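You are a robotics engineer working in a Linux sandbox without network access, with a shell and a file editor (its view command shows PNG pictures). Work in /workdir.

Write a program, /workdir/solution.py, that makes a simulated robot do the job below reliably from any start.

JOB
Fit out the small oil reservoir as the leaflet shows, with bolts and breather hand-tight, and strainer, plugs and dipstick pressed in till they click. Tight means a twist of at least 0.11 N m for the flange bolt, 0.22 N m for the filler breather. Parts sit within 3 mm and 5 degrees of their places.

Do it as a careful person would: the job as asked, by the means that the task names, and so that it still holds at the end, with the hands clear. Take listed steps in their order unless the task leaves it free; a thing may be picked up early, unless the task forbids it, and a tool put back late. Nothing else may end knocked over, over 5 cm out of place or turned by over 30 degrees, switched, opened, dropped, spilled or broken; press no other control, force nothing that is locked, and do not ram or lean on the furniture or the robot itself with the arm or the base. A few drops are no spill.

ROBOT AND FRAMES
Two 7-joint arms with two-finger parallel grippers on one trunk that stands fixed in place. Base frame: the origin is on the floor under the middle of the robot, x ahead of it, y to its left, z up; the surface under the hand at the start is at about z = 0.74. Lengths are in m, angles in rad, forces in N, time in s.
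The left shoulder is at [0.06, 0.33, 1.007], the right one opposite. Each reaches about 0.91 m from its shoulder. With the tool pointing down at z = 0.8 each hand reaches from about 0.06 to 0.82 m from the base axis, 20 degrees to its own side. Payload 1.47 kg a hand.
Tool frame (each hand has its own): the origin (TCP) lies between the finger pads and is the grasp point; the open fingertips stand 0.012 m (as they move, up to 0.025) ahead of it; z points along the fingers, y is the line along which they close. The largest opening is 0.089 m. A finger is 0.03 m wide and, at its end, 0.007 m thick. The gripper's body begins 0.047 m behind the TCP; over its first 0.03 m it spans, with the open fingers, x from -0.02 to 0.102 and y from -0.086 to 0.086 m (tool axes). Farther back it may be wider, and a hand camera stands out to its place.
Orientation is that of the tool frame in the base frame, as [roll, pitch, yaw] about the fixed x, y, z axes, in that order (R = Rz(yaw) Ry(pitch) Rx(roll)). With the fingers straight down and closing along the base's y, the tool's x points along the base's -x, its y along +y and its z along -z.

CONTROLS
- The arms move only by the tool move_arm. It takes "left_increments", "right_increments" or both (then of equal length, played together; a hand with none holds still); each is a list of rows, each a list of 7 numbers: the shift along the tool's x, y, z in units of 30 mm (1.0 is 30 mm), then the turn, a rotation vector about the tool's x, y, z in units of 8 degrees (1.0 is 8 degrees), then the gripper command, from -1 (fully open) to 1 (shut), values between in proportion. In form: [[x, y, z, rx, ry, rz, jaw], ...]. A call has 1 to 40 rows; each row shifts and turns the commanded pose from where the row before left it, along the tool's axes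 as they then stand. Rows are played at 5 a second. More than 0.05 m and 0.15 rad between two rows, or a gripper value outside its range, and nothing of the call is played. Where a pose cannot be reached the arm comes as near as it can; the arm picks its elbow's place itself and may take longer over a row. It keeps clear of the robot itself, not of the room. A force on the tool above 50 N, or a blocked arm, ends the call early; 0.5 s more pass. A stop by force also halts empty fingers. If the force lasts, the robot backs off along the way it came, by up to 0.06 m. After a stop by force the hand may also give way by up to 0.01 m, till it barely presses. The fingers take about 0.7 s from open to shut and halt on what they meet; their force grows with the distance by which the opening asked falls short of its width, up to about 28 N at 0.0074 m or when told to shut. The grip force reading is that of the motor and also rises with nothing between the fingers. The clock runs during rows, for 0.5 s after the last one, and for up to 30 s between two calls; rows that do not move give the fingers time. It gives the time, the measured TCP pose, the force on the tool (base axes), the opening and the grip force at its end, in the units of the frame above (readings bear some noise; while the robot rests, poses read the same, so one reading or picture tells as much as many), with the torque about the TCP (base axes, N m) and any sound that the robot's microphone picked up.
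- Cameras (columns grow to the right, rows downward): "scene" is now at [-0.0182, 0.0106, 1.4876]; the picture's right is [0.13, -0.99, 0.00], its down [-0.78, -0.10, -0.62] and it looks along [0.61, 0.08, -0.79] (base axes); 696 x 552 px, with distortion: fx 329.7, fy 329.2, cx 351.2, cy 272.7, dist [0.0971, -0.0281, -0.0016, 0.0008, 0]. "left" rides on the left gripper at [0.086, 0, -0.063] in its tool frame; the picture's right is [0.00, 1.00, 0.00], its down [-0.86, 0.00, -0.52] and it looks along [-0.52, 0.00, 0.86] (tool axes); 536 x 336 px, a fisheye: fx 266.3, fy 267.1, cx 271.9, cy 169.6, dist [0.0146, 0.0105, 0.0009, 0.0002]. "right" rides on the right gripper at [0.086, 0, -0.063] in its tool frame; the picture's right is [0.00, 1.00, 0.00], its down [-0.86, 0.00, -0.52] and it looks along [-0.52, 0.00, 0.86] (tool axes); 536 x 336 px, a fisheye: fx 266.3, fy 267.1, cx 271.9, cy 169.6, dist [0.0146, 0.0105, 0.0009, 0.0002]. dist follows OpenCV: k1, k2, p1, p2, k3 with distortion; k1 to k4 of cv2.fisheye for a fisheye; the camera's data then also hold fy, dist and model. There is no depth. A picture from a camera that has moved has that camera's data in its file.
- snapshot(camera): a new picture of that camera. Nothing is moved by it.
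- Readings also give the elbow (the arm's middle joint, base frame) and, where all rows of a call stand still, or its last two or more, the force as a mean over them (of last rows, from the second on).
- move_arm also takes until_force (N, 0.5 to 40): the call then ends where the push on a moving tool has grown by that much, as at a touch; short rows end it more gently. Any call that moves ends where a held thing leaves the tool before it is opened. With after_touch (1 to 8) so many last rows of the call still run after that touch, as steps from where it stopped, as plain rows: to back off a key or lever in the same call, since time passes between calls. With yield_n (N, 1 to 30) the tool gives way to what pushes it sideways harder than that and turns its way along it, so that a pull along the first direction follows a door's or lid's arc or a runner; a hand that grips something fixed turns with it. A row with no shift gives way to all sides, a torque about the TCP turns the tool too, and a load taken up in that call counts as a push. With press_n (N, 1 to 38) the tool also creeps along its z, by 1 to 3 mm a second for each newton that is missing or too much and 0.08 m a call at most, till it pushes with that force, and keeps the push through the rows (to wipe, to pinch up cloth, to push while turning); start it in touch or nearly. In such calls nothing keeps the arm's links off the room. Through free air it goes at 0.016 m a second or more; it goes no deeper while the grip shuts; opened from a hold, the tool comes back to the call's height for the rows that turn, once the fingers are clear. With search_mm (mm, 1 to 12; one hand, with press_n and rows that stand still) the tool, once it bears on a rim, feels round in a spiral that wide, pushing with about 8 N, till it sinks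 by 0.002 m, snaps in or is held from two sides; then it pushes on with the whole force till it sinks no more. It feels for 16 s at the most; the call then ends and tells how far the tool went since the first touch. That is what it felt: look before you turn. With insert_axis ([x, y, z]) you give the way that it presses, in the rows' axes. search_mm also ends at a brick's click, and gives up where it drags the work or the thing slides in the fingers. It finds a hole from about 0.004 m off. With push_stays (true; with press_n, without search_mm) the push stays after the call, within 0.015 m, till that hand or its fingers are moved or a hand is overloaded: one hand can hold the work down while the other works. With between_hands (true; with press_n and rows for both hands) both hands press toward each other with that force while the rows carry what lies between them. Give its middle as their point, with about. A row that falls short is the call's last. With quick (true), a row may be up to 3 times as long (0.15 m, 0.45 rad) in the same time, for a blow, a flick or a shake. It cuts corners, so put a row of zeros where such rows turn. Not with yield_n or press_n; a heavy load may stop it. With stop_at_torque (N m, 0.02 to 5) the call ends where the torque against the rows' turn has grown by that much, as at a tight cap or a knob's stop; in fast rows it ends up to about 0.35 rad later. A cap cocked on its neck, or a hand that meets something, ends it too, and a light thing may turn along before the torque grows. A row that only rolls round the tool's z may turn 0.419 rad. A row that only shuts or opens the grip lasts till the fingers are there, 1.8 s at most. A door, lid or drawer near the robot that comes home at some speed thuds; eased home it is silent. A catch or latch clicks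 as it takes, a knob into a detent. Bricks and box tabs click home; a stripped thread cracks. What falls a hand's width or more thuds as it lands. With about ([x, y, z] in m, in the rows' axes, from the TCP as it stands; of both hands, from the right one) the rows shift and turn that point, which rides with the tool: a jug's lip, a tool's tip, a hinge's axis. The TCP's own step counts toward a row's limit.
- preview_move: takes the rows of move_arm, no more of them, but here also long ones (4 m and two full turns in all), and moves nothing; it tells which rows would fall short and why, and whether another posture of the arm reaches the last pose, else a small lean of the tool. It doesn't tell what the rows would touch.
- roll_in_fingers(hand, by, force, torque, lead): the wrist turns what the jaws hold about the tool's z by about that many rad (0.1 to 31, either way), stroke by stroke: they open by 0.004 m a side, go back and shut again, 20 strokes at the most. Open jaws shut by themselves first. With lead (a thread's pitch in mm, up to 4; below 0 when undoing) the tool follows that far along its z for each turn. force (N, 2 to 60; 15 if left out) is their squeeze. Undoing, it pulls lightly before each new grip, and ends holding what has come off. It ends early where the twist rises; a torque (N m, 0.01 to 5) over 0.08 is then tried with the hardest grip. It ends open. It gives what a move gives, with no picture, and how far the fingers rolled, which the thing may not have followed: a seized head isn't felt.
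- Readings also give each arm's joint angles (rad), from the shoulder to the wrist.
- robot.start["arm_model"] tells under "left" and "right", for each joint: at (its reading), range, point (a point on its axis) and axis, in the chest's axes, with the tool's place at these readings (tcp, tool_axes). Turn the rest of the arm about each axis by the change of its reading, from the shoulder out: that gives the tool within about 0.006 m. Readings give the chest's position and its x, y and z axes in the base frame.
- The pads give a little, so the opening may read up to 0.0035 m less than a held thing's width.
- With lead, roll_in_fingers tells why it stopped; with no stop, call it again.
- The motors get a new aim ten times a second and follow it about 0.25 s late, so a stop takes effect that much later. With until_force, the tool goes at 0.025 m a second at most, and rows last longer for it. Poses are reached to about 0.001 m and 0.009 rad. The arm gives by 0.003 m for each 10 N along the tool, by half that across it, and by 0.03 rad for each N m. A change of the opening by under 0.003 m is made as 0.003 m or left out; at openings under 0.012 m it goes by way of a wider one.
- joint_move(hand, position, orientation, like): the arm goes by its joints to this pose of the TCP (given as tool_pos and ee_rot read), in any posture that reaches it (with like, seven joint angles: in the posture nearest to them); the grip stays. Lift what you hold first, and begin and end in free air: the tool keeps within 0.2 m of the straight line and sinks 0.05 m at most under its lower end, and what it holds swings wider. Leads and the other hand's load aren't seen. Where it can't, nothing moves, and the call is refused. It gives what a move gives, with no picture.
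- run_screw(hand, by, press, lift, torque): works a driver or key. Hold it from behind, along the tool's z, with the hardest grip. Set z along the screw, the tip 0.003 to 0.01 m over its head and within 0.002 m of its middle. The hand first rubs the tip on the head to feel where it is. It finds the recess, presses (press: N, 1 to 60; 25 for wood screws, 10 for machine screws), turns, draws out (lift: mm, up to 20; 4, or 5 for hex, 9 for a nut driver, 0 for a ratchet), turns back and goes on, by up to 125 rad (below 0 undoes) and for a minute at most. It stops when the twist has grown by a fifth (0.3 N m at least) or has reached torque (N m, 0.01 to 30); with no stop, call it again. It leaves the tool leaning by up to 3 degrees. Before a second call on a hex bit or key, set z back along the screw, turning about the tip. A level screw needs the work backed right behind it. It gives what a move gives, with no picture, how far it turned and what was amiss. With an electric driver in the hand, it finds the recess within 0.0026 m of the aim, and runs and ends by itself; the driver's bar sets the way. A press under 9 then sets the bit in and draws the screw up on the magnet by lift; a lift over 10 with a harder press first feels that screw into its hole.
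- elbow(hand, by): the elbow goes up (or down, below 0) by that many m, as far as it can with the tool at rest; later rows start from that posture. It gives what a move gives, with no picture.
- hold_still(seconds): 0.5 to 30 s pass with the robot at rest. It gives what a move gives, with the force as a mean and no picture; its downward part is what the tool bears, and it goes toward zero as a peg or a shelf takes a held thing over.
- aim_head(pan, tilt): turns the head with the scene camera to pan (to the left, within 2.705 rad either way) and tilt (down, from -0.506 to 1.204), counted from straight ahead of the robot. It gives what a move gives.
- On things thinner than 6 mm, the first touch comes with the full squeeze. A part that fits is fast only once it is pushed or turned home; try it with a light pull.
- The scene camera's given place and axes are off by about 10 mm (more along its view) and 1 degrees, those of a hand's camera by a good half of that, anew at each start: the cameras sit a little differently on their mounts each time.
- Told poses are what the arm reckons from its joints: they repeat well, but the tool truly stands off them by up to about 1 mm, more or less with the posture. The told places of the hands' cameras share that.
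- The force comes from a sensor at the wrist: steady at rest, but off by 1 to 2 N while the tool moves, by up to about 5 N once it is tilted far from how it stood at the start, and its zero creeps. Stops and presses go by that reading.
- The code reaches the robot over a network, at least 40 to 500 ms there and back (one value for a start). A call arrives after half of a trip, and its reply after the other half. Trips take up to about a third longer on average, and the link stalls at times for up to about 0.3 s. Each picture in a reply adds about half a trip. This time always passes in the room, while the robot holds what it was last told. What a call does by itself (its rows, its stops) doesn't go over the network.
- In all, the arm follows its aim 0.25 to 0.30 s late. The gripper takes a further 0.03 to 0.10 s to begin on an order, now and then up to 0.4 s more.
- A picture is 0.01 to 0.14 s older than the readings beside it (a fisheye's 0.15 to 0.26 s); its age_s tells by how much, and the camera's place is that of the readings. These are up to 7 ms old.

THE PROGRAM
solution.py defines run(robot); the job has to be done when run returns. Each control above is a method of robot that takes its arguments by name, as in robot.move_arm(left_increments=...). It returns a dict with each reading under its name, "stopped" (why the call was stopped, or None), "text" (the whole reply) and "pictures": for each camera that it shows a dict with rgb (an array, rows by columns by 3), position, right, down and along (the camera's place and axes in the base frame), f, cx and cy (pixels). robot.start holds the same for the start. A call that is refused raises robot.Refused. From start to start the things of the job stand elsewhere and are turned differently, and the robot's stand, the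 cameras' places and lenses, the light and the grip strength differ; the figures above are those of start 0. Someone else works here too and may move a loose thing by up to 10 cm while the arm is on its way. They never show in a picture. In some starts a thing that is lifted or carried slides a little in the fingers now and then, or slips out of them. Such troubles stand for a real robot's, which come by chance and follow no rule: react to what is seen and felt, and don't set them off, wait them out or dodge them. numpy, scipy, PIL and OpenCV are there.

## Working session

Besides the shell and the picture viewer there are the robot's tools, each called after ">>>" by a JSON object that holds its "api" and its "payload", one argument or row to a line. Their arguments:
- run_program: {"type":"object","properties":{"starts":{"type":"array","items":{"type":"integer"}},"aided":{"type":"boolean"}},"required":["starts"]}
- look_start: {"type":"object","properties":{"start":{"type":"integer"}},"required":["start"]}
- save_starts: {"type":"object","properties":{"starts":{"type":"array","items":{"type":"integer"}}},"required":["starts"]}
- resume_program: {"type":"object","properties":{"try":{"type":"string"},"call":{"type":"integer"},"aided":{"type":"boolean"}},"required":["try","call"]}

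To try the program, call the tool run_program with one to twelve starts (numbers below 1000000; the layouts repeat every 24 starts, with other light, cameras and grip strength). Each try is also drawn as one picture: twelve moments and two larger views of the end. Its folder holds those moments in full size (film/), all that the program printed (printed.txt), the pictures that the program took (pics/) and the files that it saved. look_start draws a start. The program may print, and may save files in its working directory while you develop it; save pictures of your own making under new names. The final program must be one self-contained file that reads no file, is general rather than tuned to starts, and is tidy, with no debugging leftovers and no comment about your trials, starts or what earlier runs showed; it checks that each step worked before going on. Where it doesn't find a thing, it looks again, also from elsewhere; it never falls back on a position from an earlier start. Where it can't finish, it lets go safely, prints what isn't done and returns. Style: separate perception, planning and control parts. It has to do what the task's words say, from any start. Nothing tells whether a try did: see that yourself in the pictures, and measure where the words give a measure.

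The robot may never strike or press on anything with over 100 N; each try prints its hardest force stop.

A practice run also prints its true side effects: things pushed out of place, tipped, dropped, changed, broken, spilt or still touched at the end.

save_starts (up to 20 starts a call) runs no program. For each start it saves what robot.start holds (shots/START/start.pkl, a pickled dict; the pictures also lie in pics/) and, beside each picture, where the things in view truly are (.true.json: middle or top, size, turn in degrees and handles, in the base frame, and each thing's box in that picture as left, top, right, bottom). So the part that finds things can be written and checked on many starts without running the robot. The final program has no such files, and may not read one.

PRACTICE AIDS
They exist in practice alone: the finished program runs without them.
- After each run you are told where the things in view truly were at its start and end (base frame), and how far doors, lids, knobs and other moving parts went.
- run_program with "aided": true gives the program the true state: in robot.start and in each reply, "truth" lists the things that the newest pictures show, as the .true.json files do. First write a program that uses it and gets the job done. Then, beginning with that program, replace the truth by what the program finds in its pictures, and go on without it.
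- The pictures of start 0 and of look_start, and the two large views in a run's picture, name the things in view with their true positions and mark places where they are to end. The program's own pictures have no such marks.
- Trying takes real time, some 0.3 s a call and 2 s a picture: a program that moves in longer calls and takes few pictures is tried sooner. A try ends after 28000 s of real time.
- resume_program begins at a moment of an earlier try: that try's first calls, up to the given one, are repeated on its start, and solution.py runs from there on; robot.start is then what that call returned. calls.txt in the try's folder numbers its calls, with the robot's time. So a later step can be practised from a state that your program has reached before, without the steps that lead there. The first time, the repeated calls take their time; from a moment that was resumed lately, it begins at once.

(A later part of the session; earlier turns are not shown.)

>>> {"api": "run_program", "payload": {
  "starts": [300,301,302,303,304,305,306,307,308,309,310,311]
}}

```text
start 300: the program ran to its end; ended at 1811 s after 754 calls; force stops 0; side effects: none; picture: runs/029_start300/film.png
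truly, at the start (base frame, m): cork gasket middle [0.567, 0.316, 0.755], turned -86.0 degrees; cover plate middle [0.394, 0.188, 0.753], turned 88.0 degrees; filler screen middle [0.362, -0.165, 0.758], turned -162.0 degrees; suction strainer middle [0.598, 0.463, 0.761], turned -133.0 degrees; flange bolt middle [0.561, -0.293, 0.752], turned -73.0 degrees; flange bolt middle [0.514, -0.432, 0.752], turned 53.0 degrees; flange bolt middle [0.58, -0.22, 0.752], turned 79.0 degrees; filler breather middle [0.556, -0.359, 0.763], turned 74.0 degrees; red port plug middle [0.661, -0.156, 0.752], turned -126.0 degrees; blue port plug middle [0.399, -0.011, 0.752], turned -58.0 degrees; dipstick middle [0.583, -0.128, 0.808], turned -58.0 degrees; bolt holder middle [0.45, -0.255, 0.751], turned -90.0 degrees; gasket rest middle [0.567, 0.316, 0.747], turned -86.0 degrees; dipstick stand middle [0.583, -0.128, 0.79], turned -58.0 degrees
truly, at the end (base frame, m): cork gasket middle [0.57, 0.04, 0.877], turned -90.0 degrees; cover plate middle [0.571, 0.04, 0.892], turned 90.0 degrees; flange bolt middle [0.621, -0.007, 0.882], turned -39.0 degrees; flange bolt middle [0.621, 0.087, 0.882], turned 127.0 degrees; flange bolt middle [0.519, 0.087, 0.882], turned 111.0 degrees; flange bolt middle [0.519, -0.007, 0.882], turned 113.0 degrees; filler breather middle [0.571, 0.04, 0.916], turned 98.0 degrees; red port plug middle [0.526, -0.064, 0.886], turned -113.0 degrees; blue port plug middle [0.614, -0.064, 0.886], turned -43.0 degrees; dipstick middle [0.57, 0.144, 0.854], turned -28.0 degrees
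Trying again: the bolt has slipped out of the fingers.
Trying again: the bolt has slipped out of the fingers.
All parts are fitted.

start 301: the program ran to its end; ended at 1627 s after 728 calls; force stops 0; side effects: none; picture: runs/029_start301/film.png
truly, at the start (base frame, m): cork gasket middle [0.687, 0.276, 0.755], turned -104.0 degrees; cover plate middle [0.461, 0.165, 0.753], turned -109.0 degrees; filler screen middle [0.791, -0.372, 0.758], turned -11.0 degrees; suction strainer middle [0.53, 0.333, 0.761], turned -117.0 degrees; flange bolt middle [0.571, -0.461, 0.752], turned 160.0 degrees; flange bolt middle [0.494, -0.121, 0.752], turned 152.0 degrees; flange bolt middle [0.402, -0.368, 0.752], turned 164.0 degrees; flange bolt middle [0.614, -0.182, 0.752], turned 28.0 degrees; filler breather middle [0.824, -0.286, 0.763], turned -120.0 degrees; red port plug middle [0.411, -0.204, 0.752], turned 107.0 degrees; blue port plug middle [0.457, -0.174, 0.752], turned -23.0 degrees; dipstick middle [0.682, -0.258, 0.808], turned -89.0 degrees; bolt holder middle [0.5, -0.305, 0.751], turned -90.0 degrees
truly, at the end (base frame, m): cork gasket middle [0.62, -0.01, 0.877], turned 90.0 degrees; cover plate middle [0.62, -0.01, 0.892], turned -90.0 degrees; flange bolt middle [0.671, -0.057, 0.882], turned 163.0 degrees; flange bolt middle [0.569, -0.057, 0.882], turned 161.0 degrees; flange bolt middle [0.671, 0.037, 0.882], turned 128.0 degrees; flange bolt middle [0.569, 0.037, 0.882], turned 42.0 degrees; filler breather middle [0.62, -0.01, 0.916], turned -128.0 degrees; red port plug middle [0.576, -0.114, 0.886], turned 108.0 degrees; blue port plug middle [0.664, -0.114, 0.886], turned -22.0 degrees; dipstick middle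 [0.62, 0.094, 0.854], turned -49.0 degrees
Trying again: the bolt has slipped out of the fingers.
Trying again: the blue plug has slipped out of the fingers.
All parts are fitted.

start 302: the program ran to its end; ended at 1423 s after 657 calls; force stops 0; side effects: none; picture: runs/029_start302/film.png
truly, at the start (base frame, m): cork gasket middle [0.553, 0.234, 0.755], turned -94.0 degrees; cover plate middle [0.337, 0.291, 0.753], turned 36.0 degrees; filler screen middle [0.555, -0.302, 0.758], turned -75.0 degrees; suction strainer middle [0.373, 0.484, 0.761], turned -115.0 degrees; flange bolt middle [0.336, -0.079, 0.752], turned 102.0 degrees; flange bolt middle [0.349, -0.468, 0.752], turned 117.0 degrees; flange bolt middle [0.333, -0.156, 0.752], turned 104.0 degrees; filler breather middle [0.558, -0.375, 0.763], turned -61.0 degrees; red port plug middle [0.556, -0.243, 0.752], turned 165.0 degrees; blue port plug middle [0.288, -0.066, 0.752], turned -131.0 degrees; dipstick middle [0.487, -0.225, 0.808], turned -92.0 degrees; dipstick stand middle [0.487, -0.225, 0.79], turned -92.0 degrees; gasket rest middle [0.553, 0.234, 0.747], turned -94.0 degrees; bolt holder middle [0.35, -0.305, 0.751], turned -90.0 degrees
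truly, at the end (base frame, m): cork gasket middle [0.47, -0.01, 0.877], turned -90.0 degrees; cover plate middle [0.47, -0.01, 0.892], turned -90.0 degrees; flange bolt middle [0.419, 0.037, 0.882], turned -50.0 degrees; flange bolt middle [0.521, 0.037, 0.882], turned 24.0 degrees; flange bolt middle [0.419, -0.057, 0.882], turned 146.0 degrees; flange bolt middle [0.521, -0.057, 0.882], turned 86.0 degrees; filler breather middle [0.47, -0.01, 0.916], turned -20.0 degrees; red port plug middle [0.426, -0.114, 0.886], turned -179.0 degrees; blue port plug middle [0.514, -0.114, 0.886], turned -116.0 degrees; dipstick middle [0.47, 0.094, 0.854], turned -60.0 degrees; bolt holder middle [0.35, -0.305, 0.751], turned -90.0 degrees
Trying again: something has moved round the cover.
All parts are fitted.

start 303: the program ran to its end; ended at 3054 s after 1364 calls; force stops 0; side effects: none; picture: runs/029_start303/film.png
truly, at the start (base frame, m): cork gasket middle [0.665, 0.134, 0.755], turned -117.0 degrees; cover plate middle [0.408, 0.188, 0.753], turned -162.0 degrees; filler screen middle [0.598, -0.473, 0.758], turned -82.0 degrees; suction strainer middle [0.566, 0.317, 0.761], turned -96.0 degrees; flange bolt middle [0.356, -0.499, 0.752], turned -98.0 degrees; flange bolt middle [0.585, -0.415, 0.752], turned -94.0 degrees; flange bolt middle [0.36, -0.326, 0.752], turned -151.0 degrees; flange bolt middle [0.542, -0.357, 0.752], turned -94.0 degrees; filler breather middle [0.771, -0.313, 0.763], turned 121.0 degrees; blue port plug middle [0.495, -0.554, 0.752], turned -99.0 degrees; dipstick middle [0.664, -0.317, 0.808], turned -101.0 degrees; gasket rest middle [0.665, 0.134, 0.747], turned -117.0 degrees; bolt holder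 middle [0.45, -0.405, 0.751], turned -90.0 degrees
truly, at the end (base frame, m): cork gasket middle [0.57, -0.11, 0.877], turned 90.0 degrees; cover plate middle [0.57, -0.11, 0.892], turned 90.0 degrees; flange bolt middle [0.621, -0.063, 0.882], turned -39.0 degrees; flange bolt middle [0.519, -0.063, 0.882], turned -55.0 degrees; flange bolt middle [0.621, -0.157, 0.882], turned -129.0 degrees; flange bolt middle [0.519, -0.157, 0.882], turned -68.0 degrees; filler breather middle [0.57, -0.11, 0.916], turned 144.0 degrees; red port plug middle [0.909, -0.1, 0.752], turned 20.0 degrees; blue port plug middle [0.614, -0.214, 0.886], turned 25.0 degrees; dipstick middle [0.664, -0.317, 0.808], turned -101.0 degrees; bolt holder middle [0.45, -0.405, 0.751], turned -90.0 degrees
Trying again: the red plug has slipped out of the fingers.
Trying again: no way to take the red plug was found.
Trying again: no way to take the red plug was found.
Trying again: no way to take the red plug was found.
Trying again: no way to take the red plug was found.
Trying again: no way to take the red plug was found.
Trying again: no way to take the red plug was found.
Trying again: no way to take the red plug was found.
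Trying again: no way to take the red plug was found.
Trying again: no way to take the red plug was found.
Trying again: no way to take the red plug was found.
Trying again: no way to take the red plug was found.
Trying again: no way to take the red plug was found.
Trying again: no way to take the red plug was found.
Trying again: no way to take the red plug was found.
Trying again: no way to take the red plug was found.
Trying again: no way to take the red plug was found.
Giving up: too many tries have failed.
Not fitted: red plug, dipstick.

start 304: the program ran to its end; ended at 1625 s after 700 calls; force stops 0; side effects: none; picture: runs/029_start304/film.png
truly, at the start (base frame, m): cork gasket middle [0.579, 0.27, 0.755], turned -81.0 degrees; cover plate middle [0.599, 0.507, 0.753], turned 160.0 degrees; filler screen middle [0.741, -0.269, 0.758], turned 116.0 degrees; suction strainer middle [0.487, 0.105, 0.761], turned 174.0 degrees; flange bolt middle [0.471, 0.036, 0.752], turned 64.0 degrees; flange bolt middle [0.746, -0.112, 0.752], turned 128.0 degrees; flange bolt middle [0.426, -0.081, 0.752], turned 82.0 degrees; flange bolt middle [0.681, -0.361, 0.752], turned 134.0 degrees; filler breather middle [0.852, -0.269, 0.763], turned -162.0 degrees; red port plug middle [0.485, -0.112, 0.752], turned -126.0 degrees; blue port plug middle [0.483, -0.398, 0.752], turned 112.0 degrees; dipstick middle [0.682, -0.173, 0.808], turned -101.0 degrees; gasket rest middle [0.579, 0.27, 0.747], turned -81.0 degrees
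truly, at the end (base frame, m): cork gasket middle [0.62, 0.04, 0.877], turned -90.0 degrees; cover plate middle [0.62, 0.04, 0.892], turned 90.0 degrees; flange bolt middle [0.671, 0.087, 0.882], turned -69.0 degrees; flange bolt middle [0.671, -0.007, 0.882], turned 156.0 degrees; flange bolt middle [0.569, 0.087, 0.882], turned 111.0 degrees; flange bolt middle [0.569, -0.007, 0.882], turned 172.0 degrees; filler breather middle [0.62, 0.04, 0.916], turned -140.0 degrees; red port plug middle [0.576, -0.064, 0.886], turned -126.0 degrees; blue port plug middle [0.664, -0.064, 0.886], turned 141.0 degrees; dipstick middle [0.62, 0.144, 0.854], turned -73.0 degrees
Trying again: the bolt has slipped out of the fingers.
Trying again: the bolt has slipped out of the fingers.
All parts are fitted.

start 305: the program ran to its end; ended at 1713 s after 737 calls; force stops 0; side effects: none; picture: runs/029_start305/film.png
truly, at the start (base frame, m): cork gasket middle [0.715, 0.21, 0.755], turned -90.0 degrees; cover plate middle [0.542, 0.186, 0.753], turned -66.0 degrees; filler screen middle [0.471, -0.232, 0.758], turned -79.0 degrees; suction strainer middle [0.647, 0.334, 0.761], turned 112.0 degrees; flange bolt middle [0.716, -0.527, 0.752], turned 180.0 degrees; flange bolt middle [0.634, -0.403, 0.752], turned 111.0 degrees; flange bolt middle [0.51, -0.484, 0.752], turned 166.0 degrees; flange bolt middle [0.548, -0.008, 0.752], turned 48.0 degrees; filler breather middle [0.921, -0.19, 0.763], turned 121.0 degrees; red port plug middle [0.659, -0.48, 0.752], turned -179.0 degrees; blue port plug middle [0.783, -0.334, 0.752], turned -137.0 degrees; dipstick middle [0.641, -0.207, 0.808], turned -120.0 degrees; bolt holder middle [0.55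, -0.355, 0.751], turned -90.0 degrees; dipstick stand middle [0.641, -0.207, 0.79], turned -120.0 degrees; gasket rest middle [0.715, 0.21, 0.747], turned -90.0 degrees
truly, at the end (base frame, m): cork gasket middle [0.67, -0.06, 0.877], turned -90.0 degrees; cover plate middle [0.67, -0.061, 0.892], turned -90.0 degrees; flange bolt middle [0.721, -0.013, 0.882], turned -143.0 degrees; flange bolt middle [0.619, -0.013, 0.882], turned 157.0 degrees; flange bolt middle [0.619, -0.107, 0.882], turned -142.0 degrees; flange bolt middle [0.721, -0.107, 0.882], turned 18.0 degrees; filler breather middle [0.67, -0.061, 0.916], turned -173.0 degrees; red port plug middle [0.626, -0.164, 0.886], turned -149.0 degrees; blue port plug middle [0.714, -0.164, 0.886], turned -122.0 degrees; dipstick middle [0.67, 0.044, 0.854], turned -152.0 degrees
Trying again: the dipstick has slipped out of the fingers.
All parts are fitted.

start 306: the program ran to its end; ended at 1397 s after 664 calls; force stops 0; side effects: none; picture: runs/029_start306/film.png
truly, at the start (base frame, m): cork gasket middle [0.515, 0.295, 0.755], turned -103.0 degrees; cover plate middle [0.329, 0.209, 0.753], turned -84.0 degrees; filler screen middle [0.626, -0.363, 0.758], turned 24.0 degrees; suction strainer middle [0.463, 0.412, 0.761], turned 6.0 degrees; flange bolt middle [0.67, -0.15, 0.752], turned 59.0 degrees; flange bolt middle [0.359, -0.475, 0.752], turned 128.0 degrees; flange bolt middle [0.738, -0.065, 0.752], turned -113.0 degrees; filler breather middle [0.72, -0.238, 0.763], turned -79.0 degrees; red port plug middle [0.573, -0.344, 0.752], turned -91.0 degrees; blue port plug middle [0.533, -0.453, 0.752], turned -1.0 degrees; dipstick middle [0.478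, -0.248, 0.808], turned -81.0 degrees; gasket rest middle [0.515, 0.295, 0.747], turned -103.0 degrees; dipstick stand middle [0.478, -0.248, 0.79], turned -81.0 degrees; bolt holder middle [0.35, -0.305, 0.751], turned -90.0 degrees; leaflet middle [0.77, 0.274, 0.873], turned -84.0 degrees
truly, at the end (base frame, m): cork gasket middle [0.469, -0.01, 0.877], turned -90.0 degrees; cover plate middle [0.47, -0.01, 0.892], turned -90.0 degrees; flange bolt middle [0.419, -0.057, 0.882], turned 97.0 degrees; flange bolt middle [0.419, 0.037, 0.882], turned -156.0 degrees; flange bolt middle [0.521, 0.037, 0.882], turned -88.0 degrees; flange bolt middle [0.521, -0.057, 0.882], turned 157.0 degrees; filler breather middle [0.47, -0.01, 0.916], turned -51.0 degrees; red port plug middle [0.426, -0.114, 0.886], turned -61.0 degrees; blue port plug middle [0.514, -0.114, 0.886], turned 44.0 degrees; dipstick middle [0.47, 0.094, 0.854], turned -53.0 degrees; bolt holder middle [0.35, -0.305, 0.751], turned -90.0 degrees
Trying again: the gasket has slipped out of the fingers.
All parts are fitted.

start 307: the program ran to its end; ended at 1658 s after 723 calls; force stops 0; side effects: none; picture: runs/029_start307/film.png
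truly, at the start (base frame, m): cork gasket middle [0.478, 0.266, 0.755], turned -105.0 degrees; cover plate middle [0.307, 0.093, 0.753], turned 5.0 degrees; filler screen middle [0.269, -0.058, 0.758], turned -125.0 degrees; suction strainer middle [0.312, 0.329, 0.761], turned 167.0 degrees; flange bolt middle [0.668, -0.089, 0.752], turned 64.0 degrees; flange bolt middle [0.539, -0.435, 0.752], turned 75.0 degrees; flange bolt middle [0.393, -0.465, 0.752], turned -136.0 degrees; flange bolt middle [0.575, -0.311, 0.752], turned 162.0 degrees; filler breather middle [0.248, -0.29, 0.763], turned -137.0 degrees; red port plug middle [0.35, -0.018, 0.752], turned 108.0 degrees; blue port plug middle [0.341, -0.08, 0.752], turned -64.0 degrees; dipstick middle [0.592, -0.252, 0.808], turned -87.0 degrees; gasket rest middle [0.478, 0.266, 0.747], turned -105.0 degrees; bolt holder middle [0.35, -0.305, 0.751], turned -90.0 degrees; dipstick stand middle [0.592, -0.252, 0.79], turned -87.0 degrees; leaflet middle [0.788, 0.259, 0.873], turned -79.0 degrees
truly, at the end (base frame, m): cork gasket middle [0.47, -0.01, 0.877], turned -90.0 degrees; cover plate middle [0.471, -0.01, 0.892], turned 90.0 degrees; flange bolt middle [0.521, -0.057, 0.882], turned 83.0 degrees; flange bolt middle [0.419, -0.057, 0.882], turned 128.0 degrees; flange bolt middle [0.419, 0.037, 0.882], turned -71.0 degrees; flange bolt middle [0.521, 0.037, 0.882], turned -172.0 degrees; filler breather middle [0.471, -0.01, 0.916], turned -139.0 degrees; red port plug middle [0.426, -0.114, 0.886], turned 93.0 degrees; blue port plug middle [0.514, -0.114, 0.886], turned -79.0 degrees; dipstick middle [0.47, 0.094, 0.854], turned -44.0 degrees; bolt holder middle [0.35, -0.305, 0.751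], turned -90.0 degrees
Trying again: the bolt is not where it was.
Trying again: the dipstick has slipped out of the fingers.
Trying again: the dipstick has slipped out of the fingers.
All parts are fitted.

start 308: the program ran to its end; ended at 1356 s after 651 calls; force stops 0; side effects: none; picture: runs/029_start308/film.png
truly, at the start (base frame, m): cork gasket middle [0.584, 0.261, 0.755], turned -92.0 degrees; cover plate middle [0.407, 0.301, 0.753], turned -87.0 degrees; suction strainer middle [0.429, 0.479, 0.761], turned -42.0 degrees; flange bolt middle [0.32, 0.155, 0.752], turned 35.0 degrees; flange bolt middle [0.353, 0.011, 0.752], turned 52.0 degrees; flange bolt middle [0.632, -0.284, 0.752], turned 77.0 degrees; flange bolt middle [0.613, -0.347, 0.752], turned 87.0 degrees; filler breather middle [0.414, -0.43, 0.763], turned -49.0 degrees; red port plug middle [0.486, -0.408, 0.752], turned -53.0 degrees; blue port plug middle [0.627, -0.096, 0.752], turned 140.0 degrees; dipstick middle [0.557, -0.191, 0.808], turned -71.0 degrees; gasket rest middle [0.584, 0.261, 0.747], turned -92.0 degrees; bolt holder middle [0.4, -0.255, 0.751], turned -90.0 degrees; dipstick stand middle [0.557, -0.191, 0.79], turned -71.0 degrees
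truly, at the end (base frame, m): cork gasket middle [0.519, 0.04, 0.877], turned -90.0 degrees; cover plate middle [0.52, 0.039, 0.892], turned -90.0 degrees; filler screen middle [0.52, 0.039, 0.895], turned -87.0 degrees; flange bolt middle [0.571, 0.087, 0.882], turned 10.0 degrees; flange bolt middle [0.469, 0.087, 0.882], turned 82.0 degrees; flange bolt middle [0.571, -0.007, 0.882], turned 101.0 degrees; flange bolt middle [0.469, -0.007, 0.882], turned 120.0 degrees; filler breather middle [0.52, 0.039, 0.916], turned -6.0 degrees; red port plug middle [0.476, -0.064, 0.886], turned -7.0 degrees; blue port plug middle [0.564, -0.064, 0.886], turned 155.0 degrees; dipstick middle [0.52, 0.144, 0.854], turned 94.0 degrees
All parts are fitted.

start 309: the program ran to its end; ended at 1498 s after 691 calls; force stops 0; side effects: none; picture: runs/029_start309/film.png
truly, at the start (base frame, m): cork gasket middle [0.661, 0.336, 0.755], turned -95.0 degrees; cover plate middle [0.495, 0.365, 0.753], turned 6.0 degrees; filler screen middle [0.436, -0.365, 0.758], turned -163.0 degrees; suction strainer middle [0.423, 0.123, 0.761], turned -97.0 degrees; flange bolt middle [0.634, -0.294, 0.752], turned -78.0 degrees; flange bolt middle [0.806, -0.418, 0.752], turned -140.0 degrees; flange bolt middle [0.475, -0.014, 0.752], turned 112.0 degrees; flange bolt middle [0.39, -0.121, 0.752], turned -67.0 degrees; filler breather middle [0.748, -0.199, 0.763], turned 112.0 degrees; red port plug middle [0.458, 0.044, 0.752], turned 85.0 degrees; blue port plug middle [0.408, -0.246, 0.752], turned -95.0 degrees; dipstick middle [0.654, -0.138, 0.808], turned -113.0 degrees; dipstick stand middle [0.654, -0.138, 0.79], turned -113.0 degrees; bolt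 holder middle [0.535, -0.274, 0.751], turned -89.0 degrees
truly, at the end (base frame, m): cork gasket middle [0.62, 0.04, 0.877], turned -90.0 degrees; cover plate middle [0.621, 0.04, 0.892], turned -90.0 degrees; flange bolt middle [0.671, 0.087, 0.882], turned 50.0 degrees; flange bolt middle [0.569, -0.007, 0.882], turned -98.0 degrees; flange bolt middle [0.569, 0.087, 0.882], turned 112.0 degrees; flange bolt middle [0.671, -0.007, 0.882], turned 36.0 degrees; filler breather middle [0.621, 0.04, 0.916], turned 130.0 degrees; red port plug middle [0.576, -0.064, 0.886], turned 86.0 degrees; blue port plug middle [0.664, -0.064, 0.886], turned -74.0 degrees; dipstick middle [0.62, 0.144, 0.854], turned -144.0 degrees
All parts are fitted.

start 310: the program ran to its end; ended at 1891 s after 831 calls; force stops 0; side effects: none; picture: runs/029_start310/film.png
truly, at the start (base frame, m): cork gasket middle [0.502, 0.177, 0.755], turned -92.0 degrees; cover plate middle [0.312, 0.045, 0.753], turned 179.0 degrees; filler screen middle [0.579, -0.286, 0.758], turned -153.0 degrees; suction strainer middle [0.382, 0.284, 0.761], turned -2.0 degrees; flange bolt middle [0.368, -0.292, 0.752], turned -113.0 degrees; flange bolt middle [0.279, -0.574, 0.752], turned 80.0 degrees; flange bolt middle [0.443, -0.279, 0.752], turned 66.0 degrees; filler breather middle [0.297, -0.242, 0.763], turned -55.0 degrees; red port plug middle [0.266, -0.32, 0.752], turned 144.0 degrees; blue port plug middle [0.367, -0.533, 0.752], turned 113.0 degrees; dipstick middle [0.525, -0.376, 0.808], turned -60.0 degrees; dipstick stand middle [0.525, -0.376, 0.79], turned -60.0 degrees; gasket rest middle [0.502, 0.177, 0.747], turned -92.0 degrees; bolt holder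 middle [0.387, -0.426, 0.751], turned -67.0 degrees
truly, at the end (base frame, m): cork gasket middle [0.469, -0.11, 0.877], turned -90.0 degrees; cover plate middle [0.47, -0.11, 0.892], turned -90.0 degrees; flange bolt middle [0.419, -0.063, 0.882], turned -67.0 degrees; flange bolt middle [0.419, -0.157, 0.882], turned 157.0 degrees; flange bolt middle [0.521, -0.063, 0.882], turned -173.0 degrees; flange bolt middle [0.521, -0.157, 0.882], turned 81.0 degrees; filler breather middle [0.47, -0.11, 0.916], turned -65.0 degrees; red port plug middle [0.426, -0.214, 0.886], turned -70.0 degrees; blue port plug middle [0.514, -0.214, 0.886], turned 158.0 degrees; dipstick middle [0.47, -0.006, 0.854], turned -14.0 degrees; bolt holder middle [0.387, -0.426, 0.751], turned -67.0 degrees
Trying again: the strainer is not where it was.
Trying again: the strainer has slipped out of the fingers.
Trying again: the strainer has slipped out of the fingers.
Trying again: the cover has slipped out of the fingers.
Trying again: the red plug has slipped out of the fingers.
Trying again: the red plug has slipped out of the fingers.
All parts are fitted.

start 311: the program ran to its end; ended at 1030 s after 514 calls; force stops 0; side effects: none; picture: runs/029_start311/film.png
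truly, at the start (base frame, m): cork gasket middle [0.706, 0.26, 0.755], turned -68.0 degrees; cover plate middle [0.514, 0.083, 0.753], turned -7.0 degrees; filler screen middle [0.463, -0.338, 0.758], turned -111.0 degrees; suction strainer middle [0.557, 0.238, 0.761], turned 12.0 degrees; flange bolt middle [0.753, -0.212, 0.764], turned -105.0 degrees; flange bolt middle [0.472, -0.407, 0.752], turned 66.0 degrees; flange bolt middle [0.453, -0.255, 0.752], turned 2.0 degrees; flange bolt middle [0.637, -0.358, 0.752], turned -68.0 degrees; filler breather middle [0.516, -0.155, 0.763], turned 102.0 degrees; red port plug middle [0.59, -0.459, 0.752], turned -35.0 degrees; blue port plug middle [0.726, -0.442, 0.752], turned -178.0 degrees; dipstick middle [0.71, -0.295, 0.808], turned -63.0 degrees
truly, at the end (base frame, m): cork gasket middle [0.67, -0.06, 0.877], turned -90.0 degrees; cover plate middle [0.67, -0.06, 0.892], turned -90.0 degrees; filler screen middle [0.463, -0.338, 0.758], turned -111.0 degrees; suction strainer middle [0.67, -0.06, 0.832], turned 90.0 degrees; flange bolt middle [0.753, -0.212, 0.764], turned -105.0 degrees; flange bolt middle [0.619, -0.013, 0.882], turned 113.0 degrees; flange bolt middle [0.721, -0.013, 0.882], turned -24.0 degrees; flange bolt middle [0.619, -0.107, 0.882], turned -39.0 degrees; filler breather middle [0.516, -0.155, 0.763], turned 102.0 degrees; red port plug middle [0.59, -0.459, 0.752], turned -35.0 degrees; blue port plug middle [0.726, -0.442, 0.752], turned -178.0 degrees; dipstick middle [0.71, -0.295, 0.808], turned -63.0 degrees
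Trying again: the bolt is not where it was.
Trying again: the bolt is not where it was.
Trying again: the bolt is not where it was.
Trying again: the bolt is not where it was.
Trying again: the bolt is not where it was.
Trying again: the bolt is not where it was.
Trying again: the bolt is not where it was.
Trying again: the bolt is not where it was.
Trying again: the bolt is not where it was.
Trying again: the bolt is not where it was.
Trying again: the bolt is not where it was.
Trying again: the bolt is not where it was.
Trying again: the bolt is not where it was.
Trying again: the bolt is not where it was.
Trying again: the bolt is not where it was.
Trying again: the bolt is not where it was.
Trying again: the bolt is not where it was.
Trying again: the bolt is not where it was.
Trying again: the bolt is not where it was.
Trying again: the bolt is not where it was.
Trying again: the bolt is not where it was.
Trying again: the bolt is not where it was.
Trying again: the bolt is not where it was.
Trying again: the bolt is not where it was.
Trying again: the bolt is not where it was.
Trying again: the bolt is not where it was.
Trying again: the bolt is not where it was.
Giving up: too many tries have failed.
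Not fitted: bolt, screen, breather, blue plug, red plug, dipstick.
```

```bash
cd /workdir && ls runs/029_start311 runs/029_start311/pics | head -30; ls runs/029_start311/pics | wc -l; tail -12 runs/029_start311/calls.txt; ls runs/029_start303/pics | wc -l
```

```text
runs/029_start311:
calls.txt
film
film.png
pics
printed.txt
solution.py

runs/029_start311/pics:
000_left.json
000_left.png
000_right.json
000_right.png
000_scene.json
000_scene.png
005_scene.json
005_scene.png
009_left.json
009_left.png
013_left.json
013_left.png
016_left.json
016_left.png
018_left.json
018_left.png
037_right.json
037_right.png
040_right.json
040_right.png
043_right.json
114
503 1020.9 s move_arm
504 1021.8 s move_arm
505 1022.6 s move_arm
506 1023.5 s move_arm
507 1024.3 s move_arm
508 1025.2 s move_arm
509 1026.1 s move_arm
510 1026.9 s move_arm
511 1027.8 s move_arm
512 1028.6 s move_arm
513 1029.5 s move_arm
514 1030.3 s move_arm
546
```

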